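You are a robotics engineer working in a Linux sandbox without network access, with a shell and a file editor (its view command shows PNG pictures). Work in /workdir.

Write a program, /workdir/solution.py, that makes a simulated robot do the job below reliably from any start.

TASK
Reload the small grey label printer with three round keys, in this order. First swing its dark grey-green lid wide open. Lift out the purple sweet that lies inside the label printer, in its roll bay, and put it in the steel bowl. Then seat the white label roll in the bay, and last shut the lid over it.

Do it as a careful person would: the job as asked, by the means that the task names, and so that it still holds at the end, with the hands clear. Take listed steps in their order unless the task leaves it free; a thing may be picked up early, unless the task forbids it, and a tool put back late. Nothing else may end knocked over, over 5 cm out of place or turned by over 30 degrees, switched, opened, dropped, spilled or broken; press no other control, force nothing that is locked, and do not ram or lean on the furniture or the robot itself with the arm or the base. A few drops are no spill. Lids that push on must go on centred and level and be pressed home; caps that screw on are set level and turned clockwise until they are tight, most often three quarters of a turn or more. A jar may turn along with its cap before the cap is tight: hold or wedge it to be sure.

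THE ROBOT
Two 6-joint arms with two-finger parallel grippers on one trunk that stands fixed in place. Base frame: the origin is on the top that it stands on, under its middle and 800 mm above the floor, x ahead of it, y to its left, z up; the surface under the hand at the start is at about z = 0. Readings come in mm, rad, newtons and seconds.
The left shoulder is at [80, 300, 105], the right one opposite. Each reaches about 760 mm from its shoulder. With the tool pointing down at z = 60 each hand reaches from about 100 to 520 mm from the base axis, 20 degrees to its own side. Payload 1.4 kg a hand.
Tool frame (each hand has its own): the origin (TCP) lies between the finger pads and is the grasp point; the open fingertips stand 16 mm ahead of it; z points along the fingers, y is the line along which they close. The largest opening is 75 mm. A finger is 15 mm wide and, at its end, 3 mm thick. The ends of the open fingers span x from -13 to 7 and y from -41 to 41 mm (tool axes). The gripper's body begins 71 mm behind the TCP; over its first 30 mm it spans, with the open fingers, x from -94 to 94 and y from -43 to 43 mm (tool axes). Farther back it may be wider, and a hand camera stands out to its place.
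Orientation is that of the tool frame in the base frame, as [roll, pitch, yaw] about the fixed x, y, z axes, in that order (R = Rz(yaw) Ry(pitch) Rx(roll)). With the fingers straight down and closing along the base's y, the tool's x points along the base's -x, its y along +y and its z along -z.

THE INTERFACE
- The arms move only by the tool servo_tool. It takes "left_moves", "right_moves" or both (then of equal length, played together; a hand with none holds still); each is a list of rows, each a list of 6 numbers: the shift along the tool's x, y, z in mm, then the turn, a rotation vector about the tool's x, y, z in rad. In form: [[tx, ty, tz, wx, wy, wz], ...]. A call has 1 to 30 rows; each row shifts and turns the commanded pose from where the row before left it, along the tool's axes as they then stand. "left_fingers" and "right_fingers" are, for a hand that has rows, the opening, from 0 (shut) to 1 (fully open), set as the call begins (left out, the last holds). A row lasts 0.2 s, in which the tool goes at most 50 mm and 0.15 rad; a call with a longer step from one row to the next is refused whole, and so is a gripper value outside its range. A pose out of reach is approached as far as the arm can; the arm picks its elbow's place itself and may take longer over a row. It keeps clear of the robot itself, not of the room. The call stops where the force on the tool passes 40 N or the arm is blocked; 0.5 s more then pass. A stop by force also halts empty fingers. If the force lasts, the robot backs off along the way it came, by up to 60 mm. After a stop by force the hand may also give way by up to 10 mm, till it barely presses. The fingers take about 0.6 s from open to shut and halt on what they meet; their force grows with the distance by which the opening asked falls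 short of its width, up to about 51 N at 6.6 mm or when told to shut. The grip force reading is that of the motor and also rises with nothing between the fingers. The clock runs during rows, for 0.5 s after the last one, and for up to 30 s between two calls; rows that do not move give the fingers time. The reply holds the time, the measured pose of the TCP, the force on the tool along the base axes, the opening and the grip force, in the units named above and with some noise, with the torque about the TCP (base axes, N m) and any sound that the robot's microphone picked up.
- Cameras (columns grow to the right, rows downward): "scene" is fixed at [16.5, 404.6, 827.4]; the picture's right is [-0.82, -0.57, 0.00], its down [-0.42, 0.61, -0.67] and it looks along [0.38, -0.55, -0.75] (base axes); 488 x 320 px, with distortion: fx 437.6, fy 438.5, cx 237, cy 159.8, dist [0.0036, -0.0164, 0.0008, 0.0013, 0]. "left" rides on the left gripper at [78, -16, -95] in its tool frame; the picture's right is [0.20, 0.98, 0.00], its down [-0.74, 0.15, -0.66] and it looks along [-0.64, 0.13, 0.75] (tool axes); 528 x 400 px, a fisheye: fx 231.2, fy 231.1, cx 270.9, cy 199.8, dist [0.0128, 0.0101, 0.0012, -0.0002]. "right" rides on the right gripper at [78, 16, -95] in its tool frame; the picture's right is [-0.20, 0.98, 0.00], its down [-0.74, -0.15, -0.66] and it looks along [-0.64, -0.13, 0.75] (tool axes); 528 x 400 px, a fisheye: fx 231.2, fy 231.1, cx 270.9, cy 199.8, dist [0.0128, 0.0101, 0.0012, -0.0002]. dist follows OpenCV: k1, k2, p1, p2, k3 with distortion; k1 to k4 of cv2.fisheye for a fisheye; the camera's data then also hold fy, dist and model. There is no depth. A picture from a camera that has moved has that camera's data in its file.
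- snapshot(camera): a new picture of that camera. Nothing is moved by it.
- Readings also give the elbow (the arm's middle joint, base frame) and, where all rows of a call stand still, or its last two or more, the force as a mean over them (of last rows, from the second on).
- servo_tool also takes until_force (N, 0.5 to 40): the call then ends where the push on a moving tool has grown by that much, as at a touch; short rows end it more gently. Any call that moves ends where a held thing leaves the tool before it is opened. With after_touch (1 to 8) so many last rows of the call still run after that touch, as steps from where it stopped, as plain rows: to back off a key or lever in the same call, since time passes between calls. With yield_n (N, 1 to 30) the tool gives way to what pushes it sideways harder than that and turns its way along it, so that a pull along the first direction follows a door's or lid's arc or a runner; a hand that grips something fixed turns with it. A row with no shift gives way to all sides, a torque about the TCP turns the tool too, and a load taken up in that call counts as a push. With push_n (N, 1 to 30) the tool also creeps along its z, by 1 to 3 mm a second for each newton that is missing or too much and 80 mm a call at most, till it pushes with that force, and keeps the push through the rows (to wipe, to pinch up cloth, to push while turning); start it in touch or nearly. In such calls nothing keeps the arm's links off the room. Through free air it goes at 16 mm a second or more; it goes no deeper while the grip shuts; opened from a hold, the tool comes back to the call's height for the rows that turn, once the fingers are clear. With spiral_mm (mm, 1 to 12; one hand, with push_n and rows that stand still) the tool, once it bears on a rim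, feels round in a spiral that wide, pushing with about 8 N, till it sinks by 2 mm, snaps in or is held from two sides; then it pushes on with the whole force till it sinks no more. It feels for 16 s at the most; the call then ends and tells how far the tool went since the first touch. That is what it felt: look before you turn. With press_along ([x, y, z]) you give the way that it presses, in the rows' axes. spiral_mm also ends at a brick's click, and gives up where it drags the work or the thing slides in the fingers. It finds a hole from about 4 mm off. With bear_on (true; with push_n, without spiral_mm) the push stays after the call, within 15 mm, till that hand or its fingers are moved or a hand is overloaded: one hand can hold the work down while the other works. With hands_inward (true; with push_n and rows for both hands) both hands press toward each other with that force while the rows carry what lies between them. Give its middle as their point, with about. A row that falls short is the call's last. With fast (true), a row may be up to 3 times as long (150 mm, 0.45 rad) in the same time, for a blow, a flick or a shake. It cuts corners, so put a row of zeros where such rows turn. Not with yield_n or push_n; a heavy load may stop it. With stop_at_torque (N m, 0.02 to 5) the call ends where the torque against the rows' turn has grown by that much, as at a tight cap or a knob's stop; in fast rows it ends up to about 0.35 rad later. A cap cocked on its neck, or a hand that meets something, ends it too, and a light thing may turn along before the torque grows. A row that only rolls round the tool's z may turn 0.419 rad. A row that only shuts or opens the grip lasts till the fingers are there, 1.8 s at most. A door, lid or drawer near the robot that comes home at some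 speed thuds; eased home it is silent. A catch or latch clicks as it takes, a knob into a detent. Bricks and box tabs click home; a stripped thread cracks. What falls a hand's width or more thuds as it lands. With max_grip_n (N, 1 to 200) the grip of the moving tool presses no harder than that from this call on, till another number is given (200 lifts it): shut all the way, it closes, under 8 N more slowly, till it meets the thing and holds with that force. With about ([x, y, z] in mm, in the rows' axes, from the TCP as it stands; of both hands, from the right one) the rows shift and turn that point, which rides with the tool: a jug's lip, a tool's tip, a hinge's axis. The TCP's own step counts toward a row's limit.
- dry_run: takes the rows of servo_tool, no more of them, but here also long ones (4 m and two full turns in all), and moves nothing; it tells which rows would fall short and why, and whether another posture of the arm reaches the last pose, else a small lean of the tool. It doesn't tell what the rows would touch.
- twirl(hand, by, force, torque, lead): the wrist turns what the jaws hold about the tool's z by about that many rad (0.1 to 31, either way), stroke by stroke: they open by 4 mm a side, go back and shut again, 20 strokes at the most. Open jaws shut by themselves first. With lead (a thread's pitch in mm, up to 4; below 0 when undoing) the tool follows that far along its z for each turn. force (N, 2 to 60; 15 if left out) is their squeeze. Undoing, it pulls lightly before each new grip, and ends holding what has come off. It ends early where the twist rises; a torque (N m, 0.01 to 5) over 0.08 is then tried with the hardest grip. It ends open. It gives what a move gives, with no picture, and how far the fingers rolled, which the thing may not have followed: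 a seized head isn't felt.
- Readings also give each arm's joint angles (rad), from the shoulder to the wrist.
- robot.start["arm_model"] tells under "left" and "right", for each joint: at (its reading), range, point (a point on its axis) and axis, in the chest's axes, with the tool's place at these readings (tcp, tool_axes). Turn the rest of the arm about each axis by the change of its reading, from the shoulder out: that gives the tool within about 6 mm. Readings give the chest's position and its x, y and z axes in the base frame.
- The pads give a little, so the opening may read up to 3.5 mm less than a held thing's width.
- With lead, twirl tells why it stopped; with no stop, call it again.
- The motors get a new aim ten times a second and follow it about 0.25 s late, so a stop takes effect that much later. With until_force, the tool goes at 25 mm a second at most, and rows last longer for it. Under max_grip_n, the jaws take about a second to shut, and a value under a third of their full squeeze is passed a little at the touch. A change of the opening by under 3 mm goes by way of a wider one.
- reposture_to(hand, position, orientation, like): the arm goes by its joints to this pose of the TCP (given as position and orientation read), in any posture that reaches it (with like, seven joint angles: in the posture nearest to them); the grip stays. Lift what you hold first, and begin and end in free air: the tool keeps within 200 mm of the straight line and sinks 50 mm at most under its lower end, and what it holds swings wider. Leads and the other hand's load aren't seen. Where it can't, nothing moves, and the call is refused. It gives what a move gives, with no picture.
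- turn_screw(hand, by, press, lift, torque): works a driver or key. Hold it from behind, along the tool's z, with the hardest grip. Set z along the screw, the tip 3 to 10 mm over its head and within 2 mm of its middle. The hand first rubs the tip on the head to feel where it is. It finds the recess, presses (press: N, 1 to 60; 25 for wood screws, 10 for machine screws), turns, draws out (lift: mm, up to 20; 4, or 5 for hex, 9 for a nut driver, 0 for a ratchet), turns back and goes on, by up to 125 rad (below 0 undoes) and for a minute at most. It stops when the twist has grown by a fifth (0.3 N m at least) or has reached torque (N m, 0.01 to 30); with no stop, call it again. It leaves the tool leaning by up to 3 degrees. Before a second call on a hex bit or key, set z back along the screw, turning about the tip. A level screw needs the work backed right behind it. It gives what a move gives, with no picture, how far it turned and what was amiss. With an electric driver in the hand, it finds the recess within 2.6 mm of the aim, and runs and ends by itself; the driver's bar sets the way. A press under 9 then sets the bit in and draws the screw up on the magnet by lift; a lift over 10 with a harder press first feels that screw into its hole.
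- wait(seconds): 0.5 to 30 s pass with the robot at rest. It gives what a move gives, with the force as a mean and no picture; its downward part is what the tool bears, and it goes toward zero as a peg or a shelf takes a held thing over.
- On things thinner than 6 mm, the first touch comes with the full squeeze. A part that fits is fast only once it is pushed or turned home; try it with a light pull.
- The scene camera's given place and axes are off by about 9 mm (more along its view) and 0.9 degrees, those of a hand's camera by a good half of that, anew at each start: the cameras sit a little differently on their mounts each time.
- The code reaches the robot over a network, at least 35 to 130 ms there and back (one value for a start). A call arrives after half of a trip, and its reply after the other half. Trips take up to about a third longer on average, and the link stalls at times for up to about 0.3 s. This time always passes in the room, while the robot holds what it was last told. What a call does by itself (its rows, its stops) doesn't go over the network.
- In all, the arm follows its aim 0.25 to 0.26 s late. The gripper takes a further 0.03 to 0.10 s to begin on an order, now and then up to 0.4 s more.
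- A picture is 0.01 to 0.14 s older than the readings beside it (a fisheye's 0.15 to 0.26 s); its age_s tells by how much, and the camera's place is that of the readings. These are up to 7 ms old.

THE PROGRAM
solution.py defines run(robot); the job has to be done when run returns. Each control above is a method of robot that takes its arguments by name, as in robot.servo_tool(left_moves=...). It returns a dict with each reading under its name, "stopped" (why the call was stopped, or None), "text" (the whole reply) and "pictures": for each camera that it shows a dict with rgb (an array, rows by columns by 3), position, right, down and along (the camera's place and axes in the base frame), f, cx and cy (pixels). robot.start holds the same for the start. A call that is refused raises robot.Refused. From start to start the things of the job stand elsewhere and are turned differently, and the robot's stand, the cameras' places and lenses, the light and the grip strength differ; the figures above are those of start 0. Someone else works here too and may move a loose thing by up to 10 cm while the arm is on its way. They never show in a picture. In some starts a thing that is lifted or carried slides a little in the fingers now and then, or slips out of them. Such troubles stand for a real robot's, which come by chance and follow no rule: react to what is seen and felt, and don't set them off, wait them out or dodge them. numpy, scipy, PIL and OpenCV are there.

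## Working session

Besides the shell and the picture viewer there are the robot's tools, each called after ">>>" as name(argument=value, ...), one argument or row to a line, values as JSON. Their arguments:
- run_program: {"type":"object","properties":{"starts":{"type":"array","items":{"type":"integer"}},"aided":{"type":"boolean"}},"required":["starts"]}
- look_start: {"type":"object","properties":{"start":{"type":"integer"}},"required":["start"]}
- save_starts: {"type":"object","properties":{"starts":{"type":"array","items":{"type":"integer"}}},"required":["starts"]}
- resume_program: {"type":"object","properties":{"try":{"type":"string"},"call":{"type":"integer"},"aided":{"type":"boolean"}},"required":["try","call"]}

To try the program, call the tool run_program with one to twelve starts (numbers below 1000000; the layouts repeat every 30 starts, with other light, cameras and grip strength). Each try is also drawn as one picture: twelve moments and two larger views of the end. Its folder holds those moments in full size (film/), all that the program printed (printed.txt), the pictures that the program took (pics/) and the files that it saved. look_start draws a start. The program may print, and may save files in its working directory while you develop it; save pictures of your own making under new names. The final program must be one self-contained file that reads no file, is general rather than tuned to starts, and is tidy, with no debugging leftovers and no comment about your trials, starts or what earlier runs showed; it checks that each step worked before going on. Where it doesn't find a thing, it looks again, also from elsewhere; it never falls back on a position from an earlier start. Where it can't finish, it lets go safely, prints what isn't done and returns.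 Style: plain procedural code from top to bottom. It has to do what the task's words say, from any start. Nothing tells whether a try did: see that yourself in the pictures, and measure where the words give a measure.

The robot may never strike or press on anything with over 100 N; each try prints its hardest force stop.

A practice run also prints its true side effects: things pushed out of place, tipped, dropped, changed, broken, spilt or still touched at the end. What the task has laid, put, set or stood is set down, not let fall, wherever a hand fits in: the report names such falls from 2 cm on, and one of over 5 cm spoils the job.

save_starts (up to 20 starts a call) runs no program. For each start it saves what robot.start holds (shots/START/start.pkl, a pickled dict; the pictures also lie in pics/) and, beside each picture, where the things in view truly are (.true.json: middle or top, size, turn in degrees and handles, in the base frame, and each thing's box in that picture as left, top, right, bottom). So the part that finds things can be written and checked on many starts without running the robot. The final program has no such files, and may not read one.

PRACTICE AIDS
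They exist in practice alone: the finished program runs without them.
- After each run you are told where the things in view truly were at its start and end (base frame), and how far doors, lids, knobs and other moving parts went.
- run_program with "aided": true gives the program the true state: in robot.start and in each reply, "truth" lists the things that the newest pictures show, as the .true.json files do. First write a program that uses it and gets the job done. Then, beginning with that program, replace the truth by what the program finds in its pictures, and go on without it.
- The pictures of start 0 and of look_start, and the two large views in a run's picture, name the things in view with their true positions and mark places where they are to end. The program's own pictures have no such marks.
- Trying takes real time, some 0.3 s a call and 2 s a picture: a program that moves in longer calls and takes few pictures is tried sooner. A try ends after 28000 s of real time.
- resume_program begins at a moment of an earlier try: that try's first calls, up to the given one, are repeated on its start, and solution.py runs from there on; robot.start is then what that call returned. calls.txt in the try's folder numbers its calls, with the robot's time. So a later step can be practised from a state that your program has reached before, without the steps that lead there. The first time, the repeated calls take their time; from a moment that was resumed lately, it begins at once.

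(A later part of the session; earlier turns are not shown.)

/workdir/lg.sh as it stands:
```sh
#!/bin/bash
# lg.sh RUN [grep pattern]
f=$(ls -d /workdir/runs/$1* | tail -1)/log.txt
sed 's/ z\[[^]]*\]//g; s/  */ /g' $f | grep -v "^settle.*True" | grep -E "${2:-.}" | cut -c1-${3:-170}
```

>>> run_program(
  starts=[126,128,130,131,132,140,141,142],
  aided=true,
)

```text
start 126: the program ran to its end; ended at 252 s after 128 calls; force stops 0; side effects: none; picture: runs/022_start126/film.png
truly, at the start (base frame, mm): lid of the label printer middle [306.0, 28.0, 92.0], turned to -0.0 degrees (shut 0.0, open 105.0); purple sweet middle [305.0, 29.0, 49.0], turned -90.0 degrees; steel mixing bowl middle [583.0, 284.0, 40.0], turned -69.0 degrees; label roll middle [227.0, -110.0, 21.0], turned 142.0 degrees; roll bay of the label printer top [305.0, 29.0, 39.0], turned -130.0 degrees; label printer cord middle [363.0, -171.0, 9.0]; label printer plug middle [518.0, -198.0, 21.0], turned -129.0 degrees; shop scale middle [370.0, -480.0, 210.0], turned -90.0 degrees; purple tub lid middle [370.0, 480.0, 64.0], turned -90.0 degrees; tub with the purple lid middle [370.0, 480.0, 33.0], turned -90.0 degrees; power key of the label printer middle [258.0, 118.0, 89.0], slid to -0.0 (shut 0.0, open 2.0); green tub lid middle [230.0, 480.0, 64.0], turned -90.0 degrees; tub with the green lid middle [230.0, 480.0, 33.0], turned -90.0 degrees; green sweets key of the label printer middle [234.0, 89.0, 89.0], slid to -0.0 (shut 0.0, open 2.0); label printer middle [267.0, 61.0, 44.0], turned -130.0 degrees; purple sweets key of the label printer middle [210.0, 59.0, 89.0], slid to -0.0 (shut 0.0, open 2.0)
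truly, at the end (base frame, mm): lid of the label printer middle [306.0, 28.0, 92.0], turned to -0.0 degrees (shut 0.0, open 105.0); purple sweet middle [586.0, 287.0, 10.0], turned -83.0 degrees; steel mixing bowl middle [583.0, 284.0, 40.0], turned -69.0 degrees; roll bay of the label printer top [304.0, 29.0, 39.0], turned -130.0 degrees; label printer cord middle [362.0, -172.0, 9.0]; shop scale middle [370.0, -480.0, 210.0], turned -90.0 degrees; purple tub lid middle [370.0, 480.0, 64.0], turned -90.0 degrees; label printer plug middle [518.0, -198.0, 21.0], turned -129.0 degrees; label printer middle [267.0, 60.0, 44.0], turned -130.0 degrees; shop scale tare button middle [226.0, -540.0, 64.0], slid to -0.0 (shut 0.0, open 2.0); tub with the white lid middle [606.0, 370.0, 463.0], turned -90.0 degrees; white tub lid middle [606.0, 370.0, 494.0], turned -90.0 degrees; glass storage jar middle [606.0, 190.0, 512.0], turned -90.0 degrees
truly, parts that move: lid of the label printer turns from 0 (shut) to 105 (open) degrees: -0 at the start, -0 to 102.8 on the way, -0 at the end; power key of the label printer slides from 0 (shut) to 2 (open) mm: -0 at the start, -0 to -0 on the way, -0 at the end; green sweets key of the label printer slides from 0 (shut) to 2 (open) mm: -0 at the start, -0 to -0 on the way, -0 at the end; purple sweets key of the label printer slides from 0 (shut) to 2 (open) mm: -0 at the start, -0 to -0 on the way, -0 at the end; shop scale tare button slides from 0 (shut) to 2 (open) mm: -0 at the start, -0 to -0 on the way, -0 at the end
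Done: the sweet is in the bowl, the roll is seated and the lid is shut.

start 128: the program ran to its end; ended at 263 s after 133 calls; force stops 0; side effects: none; picture: runs/022_start128/film.png
truly, at the start (base frame, mm): lid of the label printer middle [306.0, -22.0, 92.0], turned to -0.0 degrees (shut 0.0, open 105.0); steel mixing bowl middle [524.0, 124.0, 40.0], turned 84.0 degrees; label roll middle [55.0, -110.0, 21.0], turned -21.0 degrees; label printer cord middle [363.0, -221.0, 9.0]; purple tub lid middle [370.0, 430.0, 64.0], turned -90.0 degrees; label printer plug middle [518.0, -248.0, 21.0], turned -129.0 degrees; tub with the purple lid middle [370.0, 430.0, 33.0], turned -90.0 degrees; green tub lid middle [230.0, 430.0, 64.0], turned -90.0 degrees; shop scale middle [370.0, -530.0, 210.0], turned -90.0 degrees; tub with the green lid middle [230.0, 430.0, 33.0], turned -90.0 degrees; power key of the label printer middle [258.0, 68.0, 89.0], slid to -0.0 (shut 0.0, open 2.0); green sweets key of the label printer middle [234.0, 39.0, 89.0], slid to -0.0 (shut 0.0, open 2.0); sweet scoop middle [300.0, 565.0, 21.0], turned 2.0 degrees; label printer middle [267.0, 11.0, 44.0], turned -130.0 degrees; purple sweets key of the label printer middle [210.0, 9.0, 89.0], slid to -0.0 (shut 0.0, open 2.0); shop scale tare button middle [226.0, -590.0, 64.0], slid to -0.0 (shut 0.0, open 2.0)
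truly, at the end (base frame, mm): lid of the label printer middle [306.0, -22.0, 92.0], turned to -0.0 degrees (shut 0.0, open 105.0); purple sweet middle [519.0, 126.0, 10.0], turned -108.0 degrees; steel mixing bowl middle [524.0, 124.0, 40.0], turned 84.0 degrees; roll bay of the label printer top [305.0, -21.0, 39.0], turned -130.0 degrees; purple tub lid middle [370.0, 430.0, 64.0], turned -90.0 degrees; label printer cord middle [363.0, -221.0, 9.0]; green tub lid middle [230.0, 430.0, 64.0], turned -90.0 degrees; tub with the purple lid middle [370.0, 430.0, 33.0], turned -90.0 degrees; tub with the green lid middle [230.0, 430.0, 33.0], turned -90.0 degrees; power key of the label printer middle [259.0, 68.0, 89.0], slid to -0.0 (shut 0.0, open 2.0); label printer plug middle [518.0, -248.0, 21.0], turned -129.0 degrees; shop scale middle [370.0, -530.0, 210.0], turned -90.0 degrees; green sweets key of the label printer middle [234.0, 38.0, 89.0], slid to -0.0 (shut 0.0, open 2.0); purple sweets key of the label printer middle [210.0, 9.0, 89.0], slid to -0.0 (shut 0.0, open 2.0); label printer middle [267.0, 11.0, 44.0], turned -130.0 degrees; sweet scoop middle [300.0, 565.0, 21.0], turned 2.0 degrees
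truly, parts that move: lid of the label printer turns from 0 (shut) to 105 (open) degrees: -0 at the start, -0 to 105 on the way, -0 at the end; power key of the label printer slides from 0 (shut) to 2 (open) mm: -0 at the start, -0 to -0 on the way, -0 at the end; green sweets key of the label printer slides from 0 (shut) to 2 (open) mm: -0 at the start, -0 to -0 on the way, -0 at the end; purple sweets key of the label printer slides from 0 (shut) to 2 (open) mm: -0 at the start, -0 to -0 on the way, -0 at the end; shop scale tare button slides from 0 (shut) to 2 (open) mm: -0 at the start, -0 to -0 on the way, -0 at the end
Done: the sweet is in the bowl, the roll is seated and the lid is shut.

start 130: the program ran to its end; ended at 249 s after 131 calls; force stops 0; side effects: none; picture: runs/022_start130/film.png
truly, at the start (base frame, mm): lid of the label printer middle [306.0, -22.0, 92.0], turned to -0.0 degrees (shut 0.0, open 105.0); steel mixing bowl middle [546.0, 269.0, 40.0], turned 177.0 degrees; label roll middle [241.0, -216.0, 21.0], turned -126.0 degrees; label printer cord middle [363.0, -221.0, 9.0]; purple tub lid middle [370.0, 430.0, 64.0], turned -90.0 degrees; label printer plug middle [518.0, -248.0, 21.0], turned -129.0 degrees; tub with the purple lid middle [370.0, 430.0, 33.0], turned -90.0 degrees; green tub lid middle [230.0, 430.0, 64.0], turned -90.0 degrees; shop scale middle [370.0, -530.0, 210.0], turned -90.0 degrees; tub with the green lid middle [230.0, 430.0, 33.0], turned -90.0 degrees; power key of the label printer middle [258.0, 68.0, 89.0], slid to -0.0 (shut 0.0, open 2.0); green sweets key of the label printer middle [234.0, 39.0, 89.0], slid to -0.0 (shut 0.0, open 2.0); sweet scoop middle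 [300.0, 565.0, 21.0], turned 2.0 degrees; label printer middle [267.0, 11.0, 44.0], turned -130.0 degrees; purple sweets key of the label printer middle [210.0, 9.0, 89.0], slid to -0.0 (shut 0.0, open 2.0); tub with the white lid middle [606.0, 320.0, 463.0], turned -90.0 degrees
truly, at the end (base frame, mm): lid of the label printer middle [306.0, -22.0, 92.0], turned to -0.0 degrees (shut 0.0, open 105.0); purple sweet middle [540.0, 266.0, 10.0], turned -90.0 degrees; steel mixing bowl middle [546.0, 269.0, 40.0], turned 177.0 degrees; roll bay of the label printer top [305.0, -21.0, 39.0], turned -130.0 degrees; purple tub lid middle [370.0, 430.0, 64.0], turned -90.0 degrees; label printer cord middle [363.0, -221.0, 9.0]; green tub lid middle [230.0, 430.0, 64.0], turned -90.0 degrees; tub with the purple lid middle [370.0, 430.0, 33.0], turned -90.0 degrees; tub with the green lid middle [230.0, 430.0, 33.0], turned -90.0 degrees; power key of the label printer middle [259.0, 68.0, 89.0], slid to -0.0 (shut 0.0, open 2.0); label printer plug middle [518.0, -248.0, 21.0], turned -129.0 degrees; shop scale middle [370.0, -530.0, 210.0], turned -90.0 degrees; green sweets key of the label printer middle [234.0, 39.0, 89.0], slid to -0.0 (shut 0.0, open 2.0); purple sweets key of the label printer middle [210.0, 9.0, 89.0], slid to -0.0 (shut 0.0, open 2.0); label printer middle [267.0, 11.0, 44.0], turned -130.0 degrees; tub with the white lid middle [606.0, 320.0, 463.0], turned -90.0 degrees
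truly, parts that move: lid of the label printer turns from 0 (shut) to 105 (open) degrees: -0 at the start, -0 to 103.6 on the way, -0 at the end; power key of the label printer slides from 0 (shut) to 2 (open) mm: -0 at the start, -0 to -0 on the way, -0 at the end; green sweets key of the label printer slides from 0 (shut) to 2 (open) mm: -0 at the start, -0 to -0 on the way, -0 at the end; purple sweets key of the label printer slides from 0 (shut) to 2 (open) mm: -0 at the start, -0 to -0 on the way, -0 at the end; shop scale tare button slides from 0 (shut) to 2 (open) mm: -0 at the start, -0 to -0 on the way, -0 at the end
Done: the sweet is in the bowl, the roll is seated and the lid is shut.

start 131: the program ran to its end; ended at 301 s after 173 calls; force stops 0; side effects: none; picture: runs/022_start131/film.png
truly, at the start (base frame, mm): lid of the label printer middle [306.0, -22.0, 92.0], turned to -0.0 degrees (shut 0.0, open 105.0); steel mixing bowl middle [578.0, 203.0, 40.0], turned -149.0 degrees; label roll middle [136.0, -190.0, 21.0], turned -64.0 degrees; label printer cord middle [363.0, -221.0, 9.0]; purple tub lid middle [370.0, 430.0, 64.0], turned -90.0 degrees; label printer plug middle [518.0, -248.0, 21.0], turned -129.0 degrees; tub with the purple lid middle [370.0, 430.0, 33.0], turned -90.0 degrees; green tub lid middle [230.0, 430.0, 64.0], turned -90.0 degrees; shop scale middle [370.0, -530.0, 210.0], turned -90.0 degrees; tub with the green lid middle [230.0, 430.0, 33.0], turned -90.0 degrees; power key of the label printer middle [258.0, 68.0, 89.0], slid to -0.0 (shut 0.0, open 2.0); green sweets key of the label printer middle [234.0, 39.0, 89.0], slid to -0.0 (shut 0.0, open 2.0); sweet scoop middle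 [300.0, 565.0, 21.0], turned 2.0 degrees; label printer middle [267.0, 11.0, 44.0], turned -130.0 degrees; purple sweets key of the label printer middle [210.0, 9.0, 89.0], slid to -0.0 (shut 0.0, open 2.0); tongs middle [326.0, 690.0, 15.0], turned 0.0 degrees
truly, at the end (base frame, mm): lid of the label printer middle [306.0, -22.0, 92.0], turned to -0.0 degrees (shut 0.0, open 105.0); purple sweet middle [588.0, 307.0, 10.0], turned -89.0 degrees; steel mixing bowl middle [584.0, 302.0, 40.0], turned -150.0 degrees; roll bay of the label printer top [305.0, -21.0, 39.0], turned -130.0 degrees; purple tub lid middle [370.0, 430.0, 64.0], turned -90.0 degrees; label printer cord middle [363.0, -221.0, 9.0]; green tub lid middle [230.0, 430.0, 64.0], turned -90.0 degrees; tub with the purple lid middle [370.0, 430.0, 33.0], turned -90.0 degrees; tub with the green lid middle [230.0, 430.0, 33.0], turned -90.0 degrees; power key of the label printer middle [259.0, 68.0, 89.0], slid to -0.0 (shut 0.0, open 2.0); label printer plug middle [518.0, -248.0, 21.0], turned -129.0 degrees; shop scale middle [370.0, -530.0, 210.0], turned -90.0 degrees; green sweets key of the label printer middle [234.0, 39.0, 89.0], slid to -0.0 (shut 0.0, open 2.0); purple sweets key of the label printer middle [210.0, 9.0, 89.0], slid to -0.0 (shut 0.0, open 2.0); label printer middle [267.0, 11.0, 44.0], turned -130.0 degrees; sweet scoop middle [300.0, 565.0, 21.0], turned 2.0 degrees
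truly, parts that move: lid of the label printer turns from 0 (shut) to 105 (open) degrees: -0 at the start, -0 to 103.9 on the way, -0 at the end; power key of the label printer slides from 0 (shut) to 2 (open) mm: -0 at the start, -0 to -0 on the way, -0 at the end; green sweets key of the label printer slides from 0 (shut) to 2 (open) mm: -0 at the start, -0 to -0 on the way, -0 at the end; purple sweets key of the label printer slides from 0 (shut) to 2 (open) mm: -0 at the start, -0 to -0 on the way, -0 at the end; shop scale tare button slides from 0 (shut) to 2 (open) mm: -0 at the start, -0 to -0 on the way, -0 at the end
Done: the sweet is in the bowl, the roll is seated and the lid is shut.

start 132: the program ran to its end; ended at 325 s after 170 calls; force stops 0; side effects: none; picture: runs/022_start132/film.png
truly, at the start (base frame, mm): lid of the label printer middle [306.0, 28.0, 92.0], turned to -0.0 degrees (shut 0.0, open 105.0); purple sweet middle [305.0, 29.0, 49.0], turned -90.0 degrees; steel mixing bowl middle [509.0, 197.0, 40.0], turned 1.0 degrees; label roll middle [185.0, -202.0, 21.0], turned -3.0 degrees; label printer cord middle [363.0, -171.0, 9.0]; label printer plug middle [518.0, -198.0, 21.0], turned -129.0 degrees; shop scale middle [370.0, -480.0, 210.0], turned -90.0 degrees; purple tub lid middle [370.0, 480.0, 64.0], turned -90.0 degrees; tub with the purple lid middle [370.0, 480.0, 33.0], turned -90.0 degrees; power key of the label printer middle [258.0, 118.0, 89.0], slid to -0.0 (shut 0.0, open 2.0); green tub lid middle [230.0, 480.0, 64.0], turned -90.0 degrees; green sweets key of the label printer middle [234.0, 89.0, 89.0], slid to -0.0 (shut 0.0, open 2.0); tub with the green lid middle [230.0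, 480.0, 33.0], turned -90.0 degrees; label printer middle [267.0, 61.0, 44.0], turned -130.0 degrees; purple sweets key of the label printer middle [210.0, 59.0, 89.0], slid to -0.0 (shut 0.0, open 2.0); sweet scoop middle [300.0, 615.0, 21.0], turned 2.0 degrees
truly, at the end (base frame, mm): lid of the label printer middle [306.0, 28.0, 92.0], turned to -0.0 degrees (shut 0.0, open 105.0); purple sweet middle [500.0, 206.0, 10.0], turned -115.0 degrees; steel mixing bowl middle [509.0, 197.0, 40.0], turned 1.0 degrees; roll bay of the label printer top [305.0, 29.0, 39.0], turned -130.0 degrees; label printer cord middle [362.0, -172.0, 9.0]; shop scale middle [370.0, -480.0, 210.0], turned -90.0 degrees; purple tub lid middle [370.0, 480.0, 64.0], turned -90.0 degrees; label printer plug middle [518.0, -198.0, 21.0], turned -129.0 degrees; purple sweets key of the label printer middle [210.0, 59.0, 89.0], slid to -0.0 (shut 0.0, open 2.0); label printer middle [268.0, 60.0, 44.0], turned -130.0 degrees; shop scale tare button middle [226.0, -540.0, 64.0], slid to -0.0 (shut 0.0, open 2.0); glass storage jar middle [606.0, 190.0, 512.0], turned -90.0 degrees
truly, parts that move: lid of the label printer turns from 0 (shut) to 105 (open) degrees: -0 at the start, -0 to 102.6 on the way, -0 at the end; power key of the label printer slides from 0 (shut) to 2 (open) mm: -0 at the start, -0 to -0 on the way, -0 at the end; green sweets key of the label printer slides from 0 (shut) to 2 (open) mm: -0 at the start, -0 to -0 on the way, -0 at the end; purple sweets key of the label printer slides from 0 (shut) to 2 (open) mm: -0 at the start, -0 to -0 on the way, -0 at the end; shop scale tare button slides from 0 (shut) to 2 (open) mm: -0 at the start, -0 to -0 on the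 way, -0 at the end
Done: the sweet is in the bowl, the roll is seated and the lid is shut.

start 140: the program ran to its end; ended at 278 s after 138 calls; force stops 0; side effects: none; picture: runs/022_start140/film.png
truly, at the start (base frame, mm): lid of the label printer middle [306.0, -22.0, 92.0], turned to -0.0 degrees (shut 0.0, open 105.0); steel mixing bowl middle [440.0, 200.0, 40.0], turned -90.0 degrees; label roll middle [229.0, -319.0, 21.0], turned 102.0 degrees; label printer cord middle [363.0, -221.0, 9.0]; purple tub lid middle [370.0, 430.0, 64.0], turned -90.0 degrees; label printer plug middle [518.0, -248.0, 21.0], turned -129.0 degrees; tub with the purple lid middle [370.0, 430.0, 33.0], turned -90.0 degrees; green tub lid middle [230.0, 430.0, 64.0], turned -90.0 degrees; shop scale middle [370.0, -530.0, 210.0], turned -90.0 degrees; tub with the green lid middle [230.0, 430.0, 33.0], turned -90.0 degrees; power key of the label printer middle [258.0, 68.0, 89.0], slid to -0.0 (shut 0.0, open 2.0); green sweets key of the label printer middle [234.0, 39.0, 89.0], slid to -0.0 (shut 0.0, open 2.0); sweet scoop middle [300.0, 565.0, 21.0], turned 2.0 degrees; label printer middle [267.0, 11.0, 44.0], turned -130.0 degrees; purple sweets key of the label printer middle [210.0, 9.0, 89.0], slid to -0.0 (shut 0.0, open 2.0); tub with the white lid middle [606.0, 320.0, 463.0], turned -90.0 degrees
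truly, at the end (base frame, mm): lid of the label printer middle [306.0, -22.0, 92.0], turned to -0.0 degrees (shut 0.0, open 105.0); purple sweet middle [433.0, 202.0, 10.0], turned -105.0 degrees; steel mixing bowl middle [440.0, 200.0, 40.0], turned -90.0 degrees; roll bay of the label printer top [305.0, -21.0, 39.0], turned -130.0 degrees; purple tub lid middle [370.0, 430.0, 64.0], turned -90.0 degrees; label printer cord middle [363.0, -221.0, 9.0]; green tub lid middle [230.0, 430.0, 64.0], turned -90.0 degrees; tub with the purple lid middle [370.0, 430.0, 33.0], turned -90.0 degrees; label printer plug middle [518.0, -248.0, 21.0], turned -129.0 degrees; shop scale middle [370.0, -530.0, 210.0], turned -90.0 degrees; label printer middle [267.0, 11.0, 44.0], turned -130.0 degrees; tub with the white lid middle [606.0, 320.0, 463.0], turned -90.0 degrees; ink pad middle [606.0, 475.0, 438.0], turned -90.0 degrees; white tub lid middle [606.0, 320.0, 494.0], turned -90.0 degrees; glass storage jar middle [606.0, 140.0, 512.0], turned -90.0 degrees
truly, parts that move: lid of the label printer turns from 0 (shut) to 105 (open) degrees: -0 at the start, -0 to 103.2 on the way, -0 at the end; power key of the label printer slides from 0 (shut) to 2 (open) mm: -0 at the start, -0 to -0 on the way, -0 at the end; green sweets key of the label printer slides from 0 (shut) to 2 (open) mm: -0 at the start, -0 to -0 on the way, -0 at the end; purple sweets key of the label printer slides from 0 (shut) to 2 (open) mm: -0 at the start, -0 to -0 on the way, -0 at the end; shop scale tare button slides from 0 (shut) to 2 (open) mm: -0 at the start, -0 to -0 on the way, -0 at the end
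Done: the sweet is in the bowl, the roll is seated and the lid is shut.

start 141: the program ran to its end; ended at 238 s after 122 calls; force stops 0; side effects: none; picture: runs/022_start141/film.png
truly, at the start (base frame, mm): lid of the label printer middle [306.0, 28.0, 92.0], turned to -0.0 degrees (shut 0.0, open 105.0); steel mixing bowl middle [560.0, 237.0, 40.0], turned -167.0 degrees; label roll middle [204.0, -236.0, 21.0], turned 79.0 degrees; label printer cord middle [363.0, -171.0, 9.0]; label printer plug middle [518.0, -198.0, 21.0], turned -129.0 degrees; shop scale middle [370.0, -480.0, 210.0], turned -90.0 degrees; purple tub lid middle [370.0, 480.0, 64.0], turned -90.0 degrees; tub with the purple lid middle [370.0, 480.0, 33.0], turned -90.0 degrees; power key of the label printer middle [258.0, 118.0, 89.0], slid to -0.0 (shut 0.0, open 2.0); green tub lid middle [230.0, 480.0, 64.0], turned -90.0 degrees; tub with the green lid middle [230.0, 480.0, 33.0], turned -90.0 degrees; label printer middle [267.0, 61.0, 44.0], turned -130.0 degrees; purple sweets key of the label printer middle [210.0, 59.0, 89.0], slid to -0.0 (shut 0.0, open 2.0); shop scale tare button middle [226.0, -540.0, 64.0], slid to -0.0 (shut 0.0, open 2.0); sweet scoop middle [300.0, 615.0, 21.0], turned 2.0 degrees; tub with the white lid middle [606.0, 370.0, 463.0], turned -90.0 degrees
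truly, at the end (base frame, mm): lid of the label printer middle [307.0, 28.0, 92.0], turned to -0.0 degrees (shut 0.0, open 105.0); purple sweet middle [554.0, 241.0, 10.0], turned -98.0 degrees; steel mixing bowl middle [560.0, 237.0, 40.0], turned -167.0 degrees; power key of the label printer middle [259.0, 117.0, 89.0], slid to -0.0 (shut 0.0, open 2.0); label printer cord middle [362.0, -171.0, 9.0]; shop scale middle [370.0, -480.0, 210.0], turned -90.0 degrees; purple tub lid middle [370.0, 480.0, 64.0], turned -90.0 degrees; green tub lid middle [230.0, 480.0, 64.0], turned -90.0 degrees; tub with the purple lid middle [370.0, 480.0, 33.0], turned -90.0 degrees; label printer plug middle [518.0, -198.0, 21.0], turned -129.0 degrees; purple sweets key of the label printer middle [210.0, 59.0, 89.0], slid to -0.0 (shut 0.0, open 2.0); tub with the green lid middle [230.0, 480.0, 33.0], turned -90.0 degrees; label printer middle [268.0, 60.0, 44.0], turned -130.0 degrees; shop scale tare button middle [226.0, -540.0, 64.0], slid to -0.0 (shut 0.0, open 2.0); sweet scoop middle [300.0, 615.0, 21.0], turned 2.0 degrees; tub with the white lid middle [606.0, 370.0, 463.0], turned -90.0 degrees
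truly, parts that move: lid of the label printer turns from 0 (shut) to 105 (open) degrees: -0 at the start, -0 to 101.8 on the way, -0 at the end; power key of the label printer slides from 0 (shut) to 2 (open) mm: -0 at the start, -0 to -0 on the way, -0 at the end; purple sweets key of the label printer slides from 0 (shut) to 2 (open) mm: -0 at the start, -0 to -0 on the way, -0 at the end; shop scale tare button slides from 0 (shut) to 2 (open) mm: -0 at the start, -0 to -0 on the way, -0 at the end; green sweets key of the label printer slides from 0 (shut) to 2 (open) mm: -0 at the start, -0 to -0 on the way, -0 at the end
Done: the sweet is in the bowl, the roll is seated and the lid is shut.

start 142: the program ran to its end; ended at 380 s after 219 calls; force stops 0; side effects: none; picture: runs/022_start142/film.png
truly, at the start (base frame, mm): lid of the label printer middle [306.0, -22.0, 92.0], turned to -0.0 degrees (shut 0.0, open 105.0); steel mixing bowl middle [546.0, 231.0, 40.0], turned 155.0 degrees; label roll middle [65.0, -133.0, 21.0], turned -89.0 degrees; label printer cord middle [363.0, -221.0, 9.0]; purple tub lid middle [370.0, 430.0, 64.0], turned -90.0 degrees; label printer plug middle [518.0, -248.0, 21.0], turned -129.0 degrees; tub with the purple lid middle [370.0, 430.0, 33.0], turned -90.0 degrees; green tub lid middle [230.0, 430.0, 64.0], turned -90.0 degrees; shop scale middle [370.0, -530.0, 210.0], turned -90.0 degrees; tub with the green lid middle [230.0, 430.0, 33.0], turned -90.0 degrees; power key of the label printer middle [258.0, 68.0, 89.0], slid to -0.0 (shut 0.0, open 2.0); green sweets key of the label printer middle [234.0, 39.0, 89.0], slid to -0.0 (shut 0.0, open 2.0); sweet scoop middle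 [300.0, 565.0, 21.0], turned 2.0 degrees; label printer middle [267.0, 11.0, 44.0], turned -130.0 degrees; purple sweets key of the label printer middle [210.0, 9.0, 89.0], slid to -0.0 (shut 0.0, open 2.0); tongs middle [326.0, 690.0, 15.0], turned 0.0 degrees
truly, at the end (base frame, mm): lid of the label printer middle [306.0, -22.0, 92.0], turned to -0.0 degrees (shut 0.0, open 105.0); purple sweet middle [541.0, 232.0, 10.0], turned -97.0 degrees; steel mixing bowl middle [546.0, 231.0, 40.0], turned 155.0 degrees; roll bay of the label printer top [305.0, -20.0, 39.0], turned -130.0 degrees; purple tub lid middle [370.0, 430.0, 64.0], turned -90.0 degrees; label printer cord middle [363.0, -221.0, 9.0]; green tub lid middle [230.0, 430.0, 64.0], turned -90.0 degrees; tub with the purple lid middle [370.0, 430.0, 33.0], turned -90.0 degrees; tub with the green lid middle [230.0, 430.0, 33.0], turned -90.0 degrees; power key of the label printer middle [259.0, 68.0, 89.0], slid to -0.0 (shut 0.0, open 2.0); label printer plug middle [518.0, -248.0, 21.0], turned -129.0 degrees; shop scale middle [370.0, -530.0, 210.0], turned -90.0 degrees; green sweets key of the label printer middle [234.0, 39.0, 89.0], slid to -0.0 (shut 0.0, open 2.0); purple sweets key of the label printer middle [210.0, 9.0, 89.0], slid to -0.0 (shut 0.0, open 2.0); label printer middle [268.0, 11.0, 44.0], turned -130.0 degrees; sweet scoop middle [300.0, 565.0, 21.0], turned 2.0 degrees
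truly, parts that move: lid of the label printer turns from 0 (shut) to 105 (open) degrees: -0 at the start, -0 to 103.4 on the way, -0 at the end; power key of the label printer slides from 0 (shut) to 2 (open) mm: -0 at the start, -0 to -0 on the way, -0 at the end; green sweets key of the label printer slides from 0 (shut) to 2 (open) mm: -0 at the start, -0 to -0 on the way, -0 at the end; purple sweets key of the label printer slides from 0 (shut) to 2 (open) mm: -0 at the start, -0 to -0 on the way, -0 at the end; shop scale tare button slides from 0 (shut) to 2 (open) mm: -0 at the start, -0 to -0 on the way, -0 at the end
Done: the sweet is in the bowl, the roll is seated and the lid is shut.
```

```bash
cd /workdir; for s in 131 132 142; do echo == $s; ./lg.sh 022_start$s "find_|pick_up|roll_in|travel.*False|slide.*False|settle.*False|None|free_roll|see_printer -> False|cord -> True" 135 | sed -n '4,200p'; done
```

```text
== 131
find_bowl -> middle=[584.8 308.4 0.2] s0.37 TRUE [583.2 303.9 40. ] -150.0 (1.6s)
find_bowl -> None TRUE [583.2 303.9 40. ] -150.0 (1.9s)
find_bowl -> None TRUE [583.2 303.9 40. ] -150.0 (2.3s)
find_bowl -> None TRUE [583.2 303.9 40. ] -150.0 (2.6s)
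find_bowl -> None TRUE [583.2 303.9 40. ] -150.0 (2.2s)
find_bowl -> None TRUE [583.2 303.9 40. ] -150.0 (2.7s)
find_bowl -> middle=[567.3 304.9 4.1] s0.31 TRUE [583.2 303.9 40. ] -150.0 (2.6s)
find_bowl -> middle=[574.5 304.3 -1.5] s0.37 TRUE [583.2 303.9 40. ] -150.0 (2.0s)
find_sweet -> middle=[305. -20.7 49. ] yaw=1.2 TRUE [305.4 -20.2 49. ] -90.0 
find_sweet -> middle=[303.1 -20.8 49. ] yaw=0.4 TRUE [304.3 -21.1 49. ] -90.0 
pick_up -> None 
find_sweet -> middle=[312. -14. 49.] yaw=172.6 TRUE [310.3 -14. 49. ] -98.0 
find_sweet -> middle=[310.7 -14.9 49. ] yaw=172.9 TRUE [310.4 -14.6 49. ] -98.0 
pick_up -> P[ 0.3 0. 12.6] 
find_bowl -> middle=[587.5 302.7 -3.1] s0.35 TRUE [582.7 301. 40. ] -150.0 (2.0s)
find_sweet -> middle=[583.9 307.8 10. ] yaw=1.8 TRUE [586.7 306. 10. ] -89.0 
find_roll -> middle=[ 136.6 -193. 21.3] yaw=118.4 s0.49 TRUE [ 135.8 -192. 21. ] -64.0 (5.4s)
find_roll -> middle=[ 134.7 -193.5 21.3] yaw=117.6 s0.57 TRUE [ 135.8 -192. 21. ] -64.0 (6.4s)
find_roll -> middle=[ 134.9 -192.9 21.3] yaw=116.8 s0.58 TRUE [ 135.8 -192. 21. ] -64.0 (6.3s)
pick_up -> P[1.1 0. 6.6] 
roll_in_hand -> P[ 1.2 -0. 7.1] (4.5s)
roll_in_hand -> P[ 1. -0. 7.5] (4.7s)
find_roll -> middle=[304.9 -21. 61.3] yaw=50.8 s0.76 TRUE [304.5 -20.6 61. ] -130.0 (1.8s)
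== 132
find_sweet -> middle=[303.7 29.7 49. ] yaw=0.1 TRUE [305.1 30.2 49. ] -90.0 
find_sweet -> middle=[303.1 28.3 49. ] yaw=0.1 TRUE [303.8 28.8 49. ] -90.0 
pick_up -> P[-0.2 0. 11.5] 
find_bowl -> middle=[502.9 199. -0.6] s0.50 TRUE [508.8 195.6 40. ] 1.0 (1.7s)
find_sweet -> middle=[499.1 209.2 10. ] yaw=155.3 TRUE [499.9 204.6 10. ] -115.0 
find_roll -> middle=[ 185.4 -203.3 21.3] yaw=-3.2 s0.57 TRUE [ 182.4 -201.4 21. ] -3.0 (5.4s)
find_roll -> middle=[ 182.3 -205.2 21.3] yaw=-3.2 s0.56 TRUE [ 182.4 -201.4 21. ] -3.0 (6.8s)
find_roll -> middle=[ 185.8 -203.5 21.3] yaw=-3.2 s0.57 TRUE [ 182.4 -201.4 21. ] -3.0 (5.0s)
slide right [2 P[ 168.7 -202.5 100.5]] 10 -> False t160.7 e[0. 0. 0. 0. 0. 0.] F[ 0. -0. 1.] w18.3/0 ['stopped in row 8 (right hand): t
pick_up -> None 
find_roll -> middle=[ 182.6 -206.5 21.3] yaw=-4.8 s0.51 TRUE [ 182.5 -200.5 21. ] -4.0 (5.5s)
find_roll -> middle=[ 182. -204.9 21.3] yaw=-2.8 s0.56 TRUE [ 182.5 -200.5 21. ] -4.0 (6.3s)
find_roll -> middle=[ 185.5 -204. 21.3] yaw=-4.0 s0.58 TRUE [ 182.5 -200.5 21. ] -4.0 (6.1s)
slide right [2 P[ 168.3 -202.8 100.5]] 10 -> False t207.1 e[0. 0. 0. 0. 0. 0.] F[0. 0. 0.] w18.6/0 ['stopped in row 8 (right hand): the
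pick_up -> None 
find_roll -> middle=[ 170.7 -207. 21.3] yaw=-5.6 s0.42 TRUE [ 170.5 -199.2 21. ] -4.0 (5.6s)
find_roll -> middle=[ 170.5 -205.2 21.3] yaw=-6.0 s0.55 TRUE [ 170.5 -199.2 21. ] -4.0 (6.5s)
find_roll -> middle=[ 174.6 -204. 21.3] yaw=-4.8 s0.60 TRUE [ 170.5 -199.2 21. ] -4.0 (6.0s)
pick_up -> P[-0.7 0. 6.7] 
roll_in_hand -> P[1.8 0. 5.2] (4.4s)
roll_in_hand -> P[2. 0. 5.] (4.7s)
find_roll -> middle=[303.4 30.2 61.3] yaw=50.0 s0.78 TRUE [302. 29.8 61. ] 49.0 (1.8s)
== 142
find_sweet -> middle=[306. -21.7 49. ] yaw=0.8 TRUE [305.2 -21.3 49. ] -90.0 
find_sweet -> middle=[304.9 -22.3 49. ] yaw=0.8 TRUE [305.6 -22.5 49. ] -90.0 
pick_up -> P[-0.9 0. 12.5] 
find_bowl -> middle=[542. 231.6 -0.2] s0.44 TRUE [547. 229.1 40. ] 155.0 (1.8s)
find_sweet -> middle=[541.9 232. 10. ] yaw=173.6 TRUE [542. 230.1 10. ] -97.0 
find_roll -> middle=[ 293.5 -402.9 21.3] yaw=158.8 s0.31 TRUE [ 65.4 -134.2 21. ] -89.0 (5.7s)
find_roll -> middle=[ 204.4 -500.9 21.3] yaw=91.6 s0.36 TRUE [ 65.4 -134.2 21. ] -89.0 (7.2s)
find_roll -> middle=[ 61.7 -137.5 21.3] yaw=90.0 s0.37 TRUE [ 65.4 -134.2 21. ] -89.0 (6.8s)
find_roll -> middle=[ 65.7 -133.6 21.3] yaw=90.8 s0.64 TRUE [ 65.4 -134.2 21. ] -89.0 (5.8s)
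find_roll -> middle=[ 64.5 -136.3 21.3] yaw=89.2 s0.64 TRUE [ 65.4 -134.2 21. ] -89.0 (6.4s)
travel right P[ 64.2 -156.1 95.2] [2 P[ 64.3 -145. 24.6]] 40 -> False t183.5 e[ 1.6 -0.7 0.8 -0. -0.3 0.1] F[ 1. -2. -2.] w61.8/0 
travel right P[ 64.3 -149.6 96.6] [2 P[ 64.3 -144.5 24.7]] 40 -> False t183.5 e[ 1.6 -0.7 0.8 -0. -0.3 0.1] F[ 1. -2. -2.] w61.8/0 
travel right P[ 64.1 -162.5 93.2] [2 P[ 64.3 -145.5 24.4]] 40 -> False t183.5 e[ 1.6 -0.7 0.8 -0. -0.3 0.1] F[ 1. -2. -2.] w61.8/0 
travel right P[ 51.4 -155.9 94.1] [2 P[ 63.2 -145. 24.5]] 40 -> False t183.5 e[ 1.6 -0.7 0.8 -0. -0.3 0.1] F[ 1. -2. -2.] w61.8/0 
travel right P[ 77. -156.3 94.1] [2 P[ 65.3 -145. 24.5]] 40 -> False t183.5 e[ 1.6 -0.7 0.8 -0. -0.3 0.1] F[ 1. -2. -2.] w61.8/0 
travel right P[ 64.4 -143. 97.5] [2 P[ 64.3 -143.9 24.8]] 40 -> False t183.5 e[ 1.6 -0.7 0.8 -0. -0.3 0.1] F[ 1. -2. -2.] w61.8/0 
travel right P[ 51.2 -149.4 95.5] [2 P[ 63.2 -144.4 24.6]] 40 -> False t183.5 e[ 1.6 -0.7 0.8 -0. -0.3 0.1] F[ 1. -2. -2.] w61.8/0 
travel right P[ 77.4 -149.8 95.5] [2 P[ 65.3 -144.5 24.6]] 40 -> False t183.5 e[ 1.6 -0.7 0.8 -0. -0.3 0.1] F[ 1. -2. -2.] w61.8/0 
travel right P[ 64. -168.7 90.6] [2 P[ 64.3 -146.1 24.2]] 40 -> False t183.5 e[ 1.6 -0.7 0.8 -0. -0.3 0.1] F[ 1. -2. -2.] w61.8/0 
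travel right P[ 51.6 -162.3 92.1] [2 P[ 63.3 -145.5 24.3]] 40 -> False t183.5 e[ 1.6 -0.7 0.8 -0. -0.3 0.1] F[ 1. -2. -2.] w61.8/0 
travel right P[ 76.6 -162.7 92.1] [2 P[ 65.3 -145.6 24.3]] 40 -> False t183.5 e[ 1.6 -0.7 0.8 -0. -0.3 0.1] F[ 1. -2. -2.] w61.8/0 
find_roll -> middle=[ 66.6 -133.3 21.3] yaw=90.0 s0.68 TRUE [ 65.4 -134.2 21. ] -89.0 (6.3s)
slide right [2 P[ 55.1 -139.1 101.5]] 10 -> False t206.9 e[0. 0. 0. 0. 0. 0.] F[-0. 0. 1.] w19.0/0 ['stopped in row 8 (right hand): the
pick_up -> None 
find_roll -> middle=[ 90.9 -133.8 21.3] yaw=91.6 s0.52 TRUE [ 90.9 -131.8 22. ] -88.0 (5.8s)
find_roll -> middle=[ 90.5 -135. 21.3] yaw=90.0 s0.67 TRUE [ 90.9 -131.8 22. ] -88.0 (6.5s)
travel right P[ 90.5 -154.8 95.2] [2 P[ 89.2 -143.5 24.6]] 40 -> False t234.5 e[ 0.4 -0.1 -0.4 -0.1 -0.2 0.2] F[0. 1. 1.] w61.9/0 
travel right P[ 90.5 -148.3 96.6] [2 P[ 89.2 -143. 24.7]] 40 -> False t234.5 e[ 0.4 -0.1 -0.4 -0.1 -0.2 0.2] F[0. 1. 1.] w61.9/0 
travel right P[ 90.5 -161.1 93.2] [2 P[ 89.2 -144.1 24.4]] 40 -> False t234.5 e[ 0.4 -0.1 -0.4 -0.1 -0.2 0.2] F[0. 1. 1.] w61.9/0 
travel right P[ 77.7 -154.8 94.1] [2 P[ 88.2 -143.6 24.5]] 40 -> False t234.5 e[ 0.4 -0.1 -0.4 -0.1 -0.2 0.2] F[0. 1. 1.] w61.9/0 
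travel right P[ 103.3 -154.8 94.1] [2 P[ 90.3 -143.5 24.5]] 40 -> False t234.5 e[ 0.4 -0.1 -0.4 -0.1 -0.2 0.2] F[0. 1. 1.] w61.9/0 
travel right P[ 90.5 -141.6 97.5] [2 P[ 89.2 -142.4 24.8]] 40 -> False t234.5 e[ 0.4 -0.1 -0.4 -0.1 -0.2 0.2] F[0. 1. 1.] w61.9/0 
travel right P[ 90.5 -167.3 90.6] [2 P[ 89.2 -144.6 24.2]] 40 -> False t234.5 e[ 0.4 -0.1 -0.4 -0.1 -0.2 0.2] F[0. 1. 1.] w61.9/0 
travel right P[ 77.4 -148.3 95.5] [2 P[ 88.2 -143. 24.6]] 40 -> False t234.5 e[ 0.4 -0.1 -0.4 -0.1 -0.2 0.2] F[0. 1. 1.] w61.9/0 
travel right P[ 103.6 -148.3 95.5] [2 P[ 90.3 -143. 24.6]] 40 -> False t234.5 e[ 0.4 -0.1 -0.4 -0.1 -0.2 0.2] F[0. 1. 1.] w61.9/0 
travel right P[ 78. -161.1 92.1] [2 P[ 88.2 -144.1 24.3]] 40 -> False t234.5 e[ 0.4 -0.1 -0.4 -0.1 -0.2 0.2] F[0. 1. 1.] w61.9/0 
travel right P[ 103. -161.1 92.1] [2 P[ 90.2 -144.1 24.3]] 40 -> False t234.5 e[ 0.4 -0.1 -0.4 -0.1 -0.2 0.2] F[0. 1. 1.] w61.9/0 
travel right P[ 77.3 -141.6 96.4] [2 P[ 88.2 -142.4 24.7]] 40 -> False t234.5 e[ 0.4 -0.1 -0.4 -0.1 -0.2 0.2] F[0. 1. 1.] w61.9/0 
travel right P[ 103.8 -141.6 96.4] [2 P[ 90.3 -142.4 24.7]] 40 -> False t234.5 e[ 0.4 -0.1 -0.4 -0.1 -0.2 0.2] F[0. 1. 1.] w61.9/0 
travel right P[ 78.5 -167.3 89.6] [2 P[ 88.2 -144.6 24.1]] 40 -> False t234.5 e[ 0.4 -0.1 -0.4 -0.1 -0.2 0.2] F[0. 1. 1.] w61.9/0 
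travel right P[ 102.6 -167.3 89.6] [2 P[ 90.2 -144.6 24.1]] 40 -> False t234.5 e[ 0.4 -0.1 -0.4 -0.1 -0.2 0.2] F[0. 1. 1.] w61.9/0 
travel right P[ 90.5 -173.2 87.6] [2 P[ 89.2 -145.1 23.9]] 40 -> False t234.5 e[ 0.4 -0.1 -0.4 -0.1 -0.2 0.2] F[0. 1. 1.] w61.9/0 
find_roll -> middle=[ 90.9 -133.6 21.3] yaw=91.2 s0.67 TRUE [ 90.9 -131.8 22. ] -88.0 (6.3s)
slide right [2 P[ 90.9 -133.6 102.8]] 10 -> False t255.3 e[0. 0. 0. 0. 0. 0.] F[-1. -0. 0.] w15.5/0 ['stopped in row 8 (right hand): th
pick_up -> None 
find_roll -> middle=[ 92.4 -134.6 21.3] yaw=91.6 s0.51 TRUE [ 92. -131.6 22. ] -88.0 (5.6s)
find_roll -> middle=[ 91.2 -135.1 21.3] yaw=91.6 s0.65 TRUE [ 92. -131.6 22. ] -88.0 (6.8s)
travel right P[ 91.8 -154.9 95.2] [2 P[ 90. -143.7 24.6]] 40 -> False t282.5 e[-0.4 -0.4 -0.3 -0. -0.4 0.5] F[1. 1. 0.] w62.3/0 
travel right P[ 91.6 -148.4 96.6] [2 P[ 90. -143.1 24.7]] 40 -> False t282.5 e[-0.4 -0.4 -0.3 -0. -0.4 0.5] F[1. 1. 0.] w62.3/0 
travel right P[ 92. -161.3 93.2] [2 P[ 90. -144.2 24.4]] 40 -> False t282.5 e[-0.4 -0.4 -0.3 -0. -0.4 0.5] F[1. 1. 0.] w62.3/0 
travel right P[ 79. -155.3 94.1] [2 P[ 88.9 -143.7 24.5]] 40 -> False t282.5 e[-0.4 -0.4 -0.3 -0. -0.4 0.5] F[1. 1. 0.] w62.3/0 
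travel right P[ 104.6 -154.6 94.1] [2 P[ 91. -143.6 24.5]] 40 -> False t282.5 e[-0.4 -0.4 -0.3 -0. -0.4 0.5] F[1. 1. 0.] w62.3/0 
travel right P[ 91.4 -141.8 97.5] [2 P[ 89.9 -142.6 24.8]] 40 -> False t282.5 e[-0.4 -0.4 -0.3 -0. -0.4 0.5] F[1. 1. 0.] w62.3/0 
travel right P[ 78.5 -148.8 95.5] [2 P[ 88.9 -143.2 24.6]] 40 -> False t282.5 e[-0.4 -0.4 -0.3 -0. -0.4 0.5] F[1. 1. 0.] w62.3/0 
travel right P[ 104.7 -148. 95.5] [2 P[ 91. -143.1 24.6]] 40 -> False t282.5 e[-0.4 -0.4 -0.3 -0. -0.4 0.5] F[1. 1. 0.] w62.3/0 
travel right P[ 92.1 -167.4 90.6] [2 P[ 90. -144.7 24.2]] 40 -> False t282.5 e[-0.4 -0.4 -0.3 -0. -0.4 0.5] F[1. 1. 0.] w62.3/0 
travel right P[ 79.5 -161.6 92.1] [2 P[ 89. -144.3 24.3]] 40 -> False t282.5 e[-0.4 -0.4 -0.3 -0. -0.4 0.5] F[1. 1. 0.] w62.3/0 
travel right P[ 104.4 -160.9 92.1] [2 P[ 91. -144.2 24.3]] 40 -> False t282.5 e[-0.4 -0.4 -0.3 -0. -0.4 0.5] F[1. 1. 0.] w62.3/0 
travel right P[ 78.2 -142.2 96.4] [2 P[ 88.9 -142.6 24.7]] 40 -> False t282.5 e[-0.4 -0.4 -0.3 -0. -0.4 0.5] F[1. 1. 0.] w62.3/0 
travel right P[ 104.6 -141.4 96.4] [2 P[ 91. -142.5 24.7]] 40 -> False t282.5 e[-0.4 -0.4 -0.3 -0. -0.4 0.5] F[1. 1. 0.] w62.3/0 
travel right P[ 104.2 -167.1 89.6] [2 P[ 91. -144.7 24.1]] 40 -> False t282.5 e[-0.4 -0.4 -0.3 -0. -0.4 0.5] F[1. 1. 0.] w62.3/0 
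travel right P[ 80.1 -167.8 89.6] [2 P[ 89. -144.8 24.1]] 40 -> False t282.5 e[-0.4 -0.4 -0.3 -0. -0.4 0.5] F[1. 1. 0.] w62.3/0 
travel right P[ 92.3 -173.4 87.6] [2 P[ 90. -145.3 23.9]] 40 -> False t282.5 e[-0.4 -0.4 -0.3 -0. -0.4 0.5] F[1. 1. 0.] w62.3/0 
find_roll -> middle=[ 92.1 -133.1 21.3] yaw=91.2 s0.67 TRUE [ 92. -131.6 22. ] -88.0 (6.2s)
pick_up -> P[0.1 0. 5.7] 
roll_in_hand -> P[ 0.4 -0. 3.4] (4.9s)
roll_in_hand -> P[ 0.4 -0. 3.4] (5.2s)
find_roll -> middle=[306.2 -20.2 61.3] yaw=50.0 s0.73 TRUE [305.6 -21.5 62. ] -130.0 (1.9s)
```

```bash
cd /workdir && ./lg.sh 022_start131 "." 190 | sed -n '10,75p' | grep -v "^settle\|see_printer"; grep -h "left the tool" runs/022_start132/log.txt | cut -c1-400
```

```text
 view 2 left ['run', 'survey', 'calibrate'] t 13.4 lid true -0.0
travel left P[198.3 -1.1 170.8] -> True t19.6 e[-0.8 0.8 -0.5 -0.1 0.5 -0.3] F[ 0. 2. -2.] w74.9/0 
 view 3 left ['run', 'survey', 'calibrate'] t 19.6 lid true -0.0
travel left P[403. 207.9 204.5] -> True t24.0 e[-0.3 1.2 -0.5 0.4 0.3 0.3] F[-0. 0. -3.] w74.9/0 
 view 4 left ['locate_bowl', 'confirmed', 'sightings'] t 24.0 lid true -0.0
find_bowl -> middle=[591.9 201.6 -7.4] s0.31 TRUE [578.6 204.9 40. ] -149.0 (2.4s)
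travel left P[508.6 195. 142.2] -> True t28.8 e[-0.2 2.5 0.4 -0.1 0. -0.4] F[-1. 1. 1.] w74.9/0 
 view 5 left ['survey', 'locate_bowl', 'confirmed'] t 28.8 lid true -0.0
find_bowl -> middle=[583.1 262.1 0. ] s0.42 TRUE [581.6 273.9 40. ] -150.0 (2.2s)
travel left P[507.9 225.6 149.6] -> True t33.1 e[-0. 0.4 -0.2 -0.3 -0.2 -0.4] F[-4. 1. -2.] w74.9/0 
 view 6 left ['survey', 'locate_bowl', 'confirmed'] t 33.1 lid true -0.0
find_bowl -> middle=[584.8 308.4 0.2] s0.37 TRUE [583.2 303.9 40. ] -150.0 (1.6s)
travel left P[355. 52.3 218.5] -> True t39.9 e[ 1.4 -0. -1.6 -0.1 -0.3 0.5] F[-4. 2. -3.] w74.9/0 
 view 7 left ['locate_bowl', 'confirmed', 'sightings'] t 39.9 lid true -0.0
find_bowl -> None TRUE [583.2 303.9 40. ] -150.0 (1.9s)
travel left P[415.1 299.8 204.5] -> True t44.5 e[-2.3 0.2 -3.1 -0.1 0.5 0.1] F[ 2. -0. -0.] w74.9/0 
 view 8 left ['locate_bowl', 'confirmed', 'sightings'] t 44.5 lid true -0.0
find_bowl -> None TRUE [583.2 303.9 40. ] -150.0 (2.3s)
travel left P[330.1 284.8 200. ] -> True t48.3 e[ 1.6 1.7 -0.8 -0.3 -0.1 -0.7] F[1. 1. 2.] w74.9/0 
travel right P[ 403. -208.3 204.5] -> True t49.8 e[-3.4 -0.2 2.2 -0.1 0.1 -0.3] F[-3. -1. -3.] w75.0/0 
 view 9 right ['locate_bowl', 'confirmed', 'sightings'] t 49.8 lid true -0.0
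find_bowl -> None TRUE [583.2 303.9 40. ] -150.0 (2.6s)
travel right P[355. -52.7 218.5] -> True t54.8 e[-1.6 -0.6 1.6 0.2 -0.3 -0.1] F[-3. -3. -2.] w75.0/0 
 view 10 right ['locate_bowl', 'confirmed', 'sightings'] t 54.8 lid true -0.0
find_bowl -> None TRUE [583.2 303.9 40. ] -150.0 (2.2s)
travel right P[ 415.1 -300.2 204.5] -> True t59.7 e[-1.2 -1.5 -3.3 -0.1 0.3 -0.1] F[4. 0. 2.] w75.0/0 
 view 11 right ['locate_bowl', 'confirmed', 'sightings'] t 59.7 lid true -0.0
find_bowl -> None TRUE [583.2 303.9 40. ] -150.0 (2.7s)
travel right P[ 330.1 -285.2 200. ] -> True t63.9 e[ 0.7 0.9 -1.5 0.1 -0.4 0.6] F[ 3. -0. 2.] w75.0/0 
travel left P[316.1 231.2 218.5] -> True t65.3 e[ 1.1 2.4 -1.4 -0.2 -0.3 0.2] F[-1. 1. -2.] w74.9/0 
 view 12 left ['locate_bowl', 'confirmed', 'sightings'] t 65.3 lid true -0.0
find_bowl -> middle=[567.3 304.9 4.1] s0.31 TRUE [583.2 303.9 40. ] -150.0 (2.6s)
travel left P[486.6 278.2 153.7] -> True t70.8 e[-2.2 -0.3 -1.3 0.1 0.3 -0.5] F[-1. 0. 0.] w74.9/0 
 view 13 left ['survey', 'locate_bowl', 'confirmed'] t 70.8 lid true -0.0
find_bowl -> middle=[574.5 304.3 -1.5] s0.37 TRUE [583.2 303.9 40. ] -150.0 (2.0s)
travel left P[330.1 284.8 200. ] -> True t75.1 e[-1.4 0.4 -1.6 -0.2 -0.2 0.3] F[ 0. -1. -0.] w74.9/0 
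travel right P[254.9 -29.5 196.1] -> True t78.2 e[ 0.6 0.5 0.9 0.2 -0.2 -0.2] F[-1. -3. -2.] w75.0/0 
 view 14 right ['run', 'survey', 'calibrate'] t 78.2 lid true -0.0
travel right P[198.2 8.1 170.8] -> True t82.1 e[-1.1 -0.3 -1.2 -0. 0.2 0.6] F[ 0. -1. 1.] w75.0/0 
 view 15 right ['run', 'survey', 'calibrate'] t 82.1 lid true -0.0
travel right P[307.1 -68.8 170.8] -> True t88.1 e[ 1.5 -2.1 -2. -0.5 -0. -0.5] F[2. 0. 1.] w75.0/0 
 view 16 right ['run', 'survey', 'calibrate'] t 88.1 lid true -0.0
plan_swing -> ('right', 1, 67, 103) (3.5s)
set_fingers right 30 -> True t93.8 e[ 1.3 -1.9 -1.9 -0.4 -0.3 -0.2] F[2. 1. 1.] w30.0/0 
travel right P[252.4 -27.8 196.1] -> True t96.9 e[-1.8 -0.4 -2.5 -0.5 0.1 0.2] F[ 0. -0. -2.] w30.0/0 
 view 17 right ['reach_fin', 'check_lid', 'look_at_printer'] t 96.9 lid true -0.0
travel right P[232.1 -34. 121.8] -> True t101.5 e[ 0.6 -0.8 -0.6 -0.6 -0.1 0.3] F[1. 2. 0.] w30.0/0 
slide right [2 P[251.1 -10.2 115.6]] -> True t102.8 e[-0.6 -1.2 -1.5 -0.5 0.3 -0.3] F[-1. -2. -1.] w30.0/0 
slide right [1 P[251.1 -10.2 115.6]] -> True t103.6 e[-0.2 -0.1 -1.3 -0.3 0.4 -0.1] F[-1. -3. -1.] w30.0/0 
slide right [1 P[251.1 -10.2 115.6]] -> True t104.4 e[ 0.9 -0.3 0.4 0.2 -0.3 0.2] F[0. 3. 1.] w30.0/0 
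slide right [1 P[251.1 -10.2 115.6]] -> True t105.1 e[ 0.3 0.7 0.8 0.1 -0.3 0.3] F[-1. -2. -2.] w30.0/0 
slide right [1 P[267. 9. 110.6]] 8 -> True t106.5 e[ 0.8 1.4 1.3 0.4 -0.3 -0.1] F[-3. -2. -1.] w30.0/0 
slide right [1 P[267. 9. 110.6]] -> True t107.3 e[ 0.8 1.2 1.4 0.4 -0.3 -0. ] F[1. 2. 2.] w30.0/0 
set_fingers right 0 30 -> True t110.0 e[0.7 1.6 1.7 0.5 0. 0.1] F[-3. -2. 1.] w5.7/33 
slide right [27 P[386.4 -90. 191. ]] -> True t116.0 e[ 0.8 0.5 1.2 0.3 -0.1 -0.1] F[-2. -0. 4.] w5.7/32 
set_fingers right 30 -> True t117.2 e[ 0.8 1.2 -0.6 0.4 0.1 0.2] F[-2. 0. 1.] w29.5/0 
slide right [2 P[ 344.4 -162.6 187.7]] -> True t119.0 e[ 1.1 1.3 -1.7 0.2 0.3 0.3] F[ 3. 0. -2.] w29.5/0 
 view 18 right ['open_lid', 'swing_lid', 'check_lid'] t 119.0 lid true 103.2
travel right P[ 330.1 -285.2 200. ] -> True t127.6 e[ 1.6 0.4 -2. 0.5 -0. -0.1] F[-1. 0. -3.] w29.5/0 
slide right [2 P[ 168.7 -202.5  100.5] z[ 26.  -1. -97.]] 10 -> False t160.7 e[0. 0. 0. 0. 0. 0.] F[ 0. -0.  1.] w18.3/0 ['stopped in row 8 (right hand): the held thing left the tool; the commanded pose is now the measured one'] 
slide right [2 P[ 168.3 -202.8  100.5] z[ 26.  -2. -97.]] 10 -> False t207.1 e[0. 0. 0. 0. 0. 0.] F[0. 0. 0.] w18.6/0 ['stopped in row 8 (right hand): the held thing left the tool; the commanded pose is now the measured one'] 
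```

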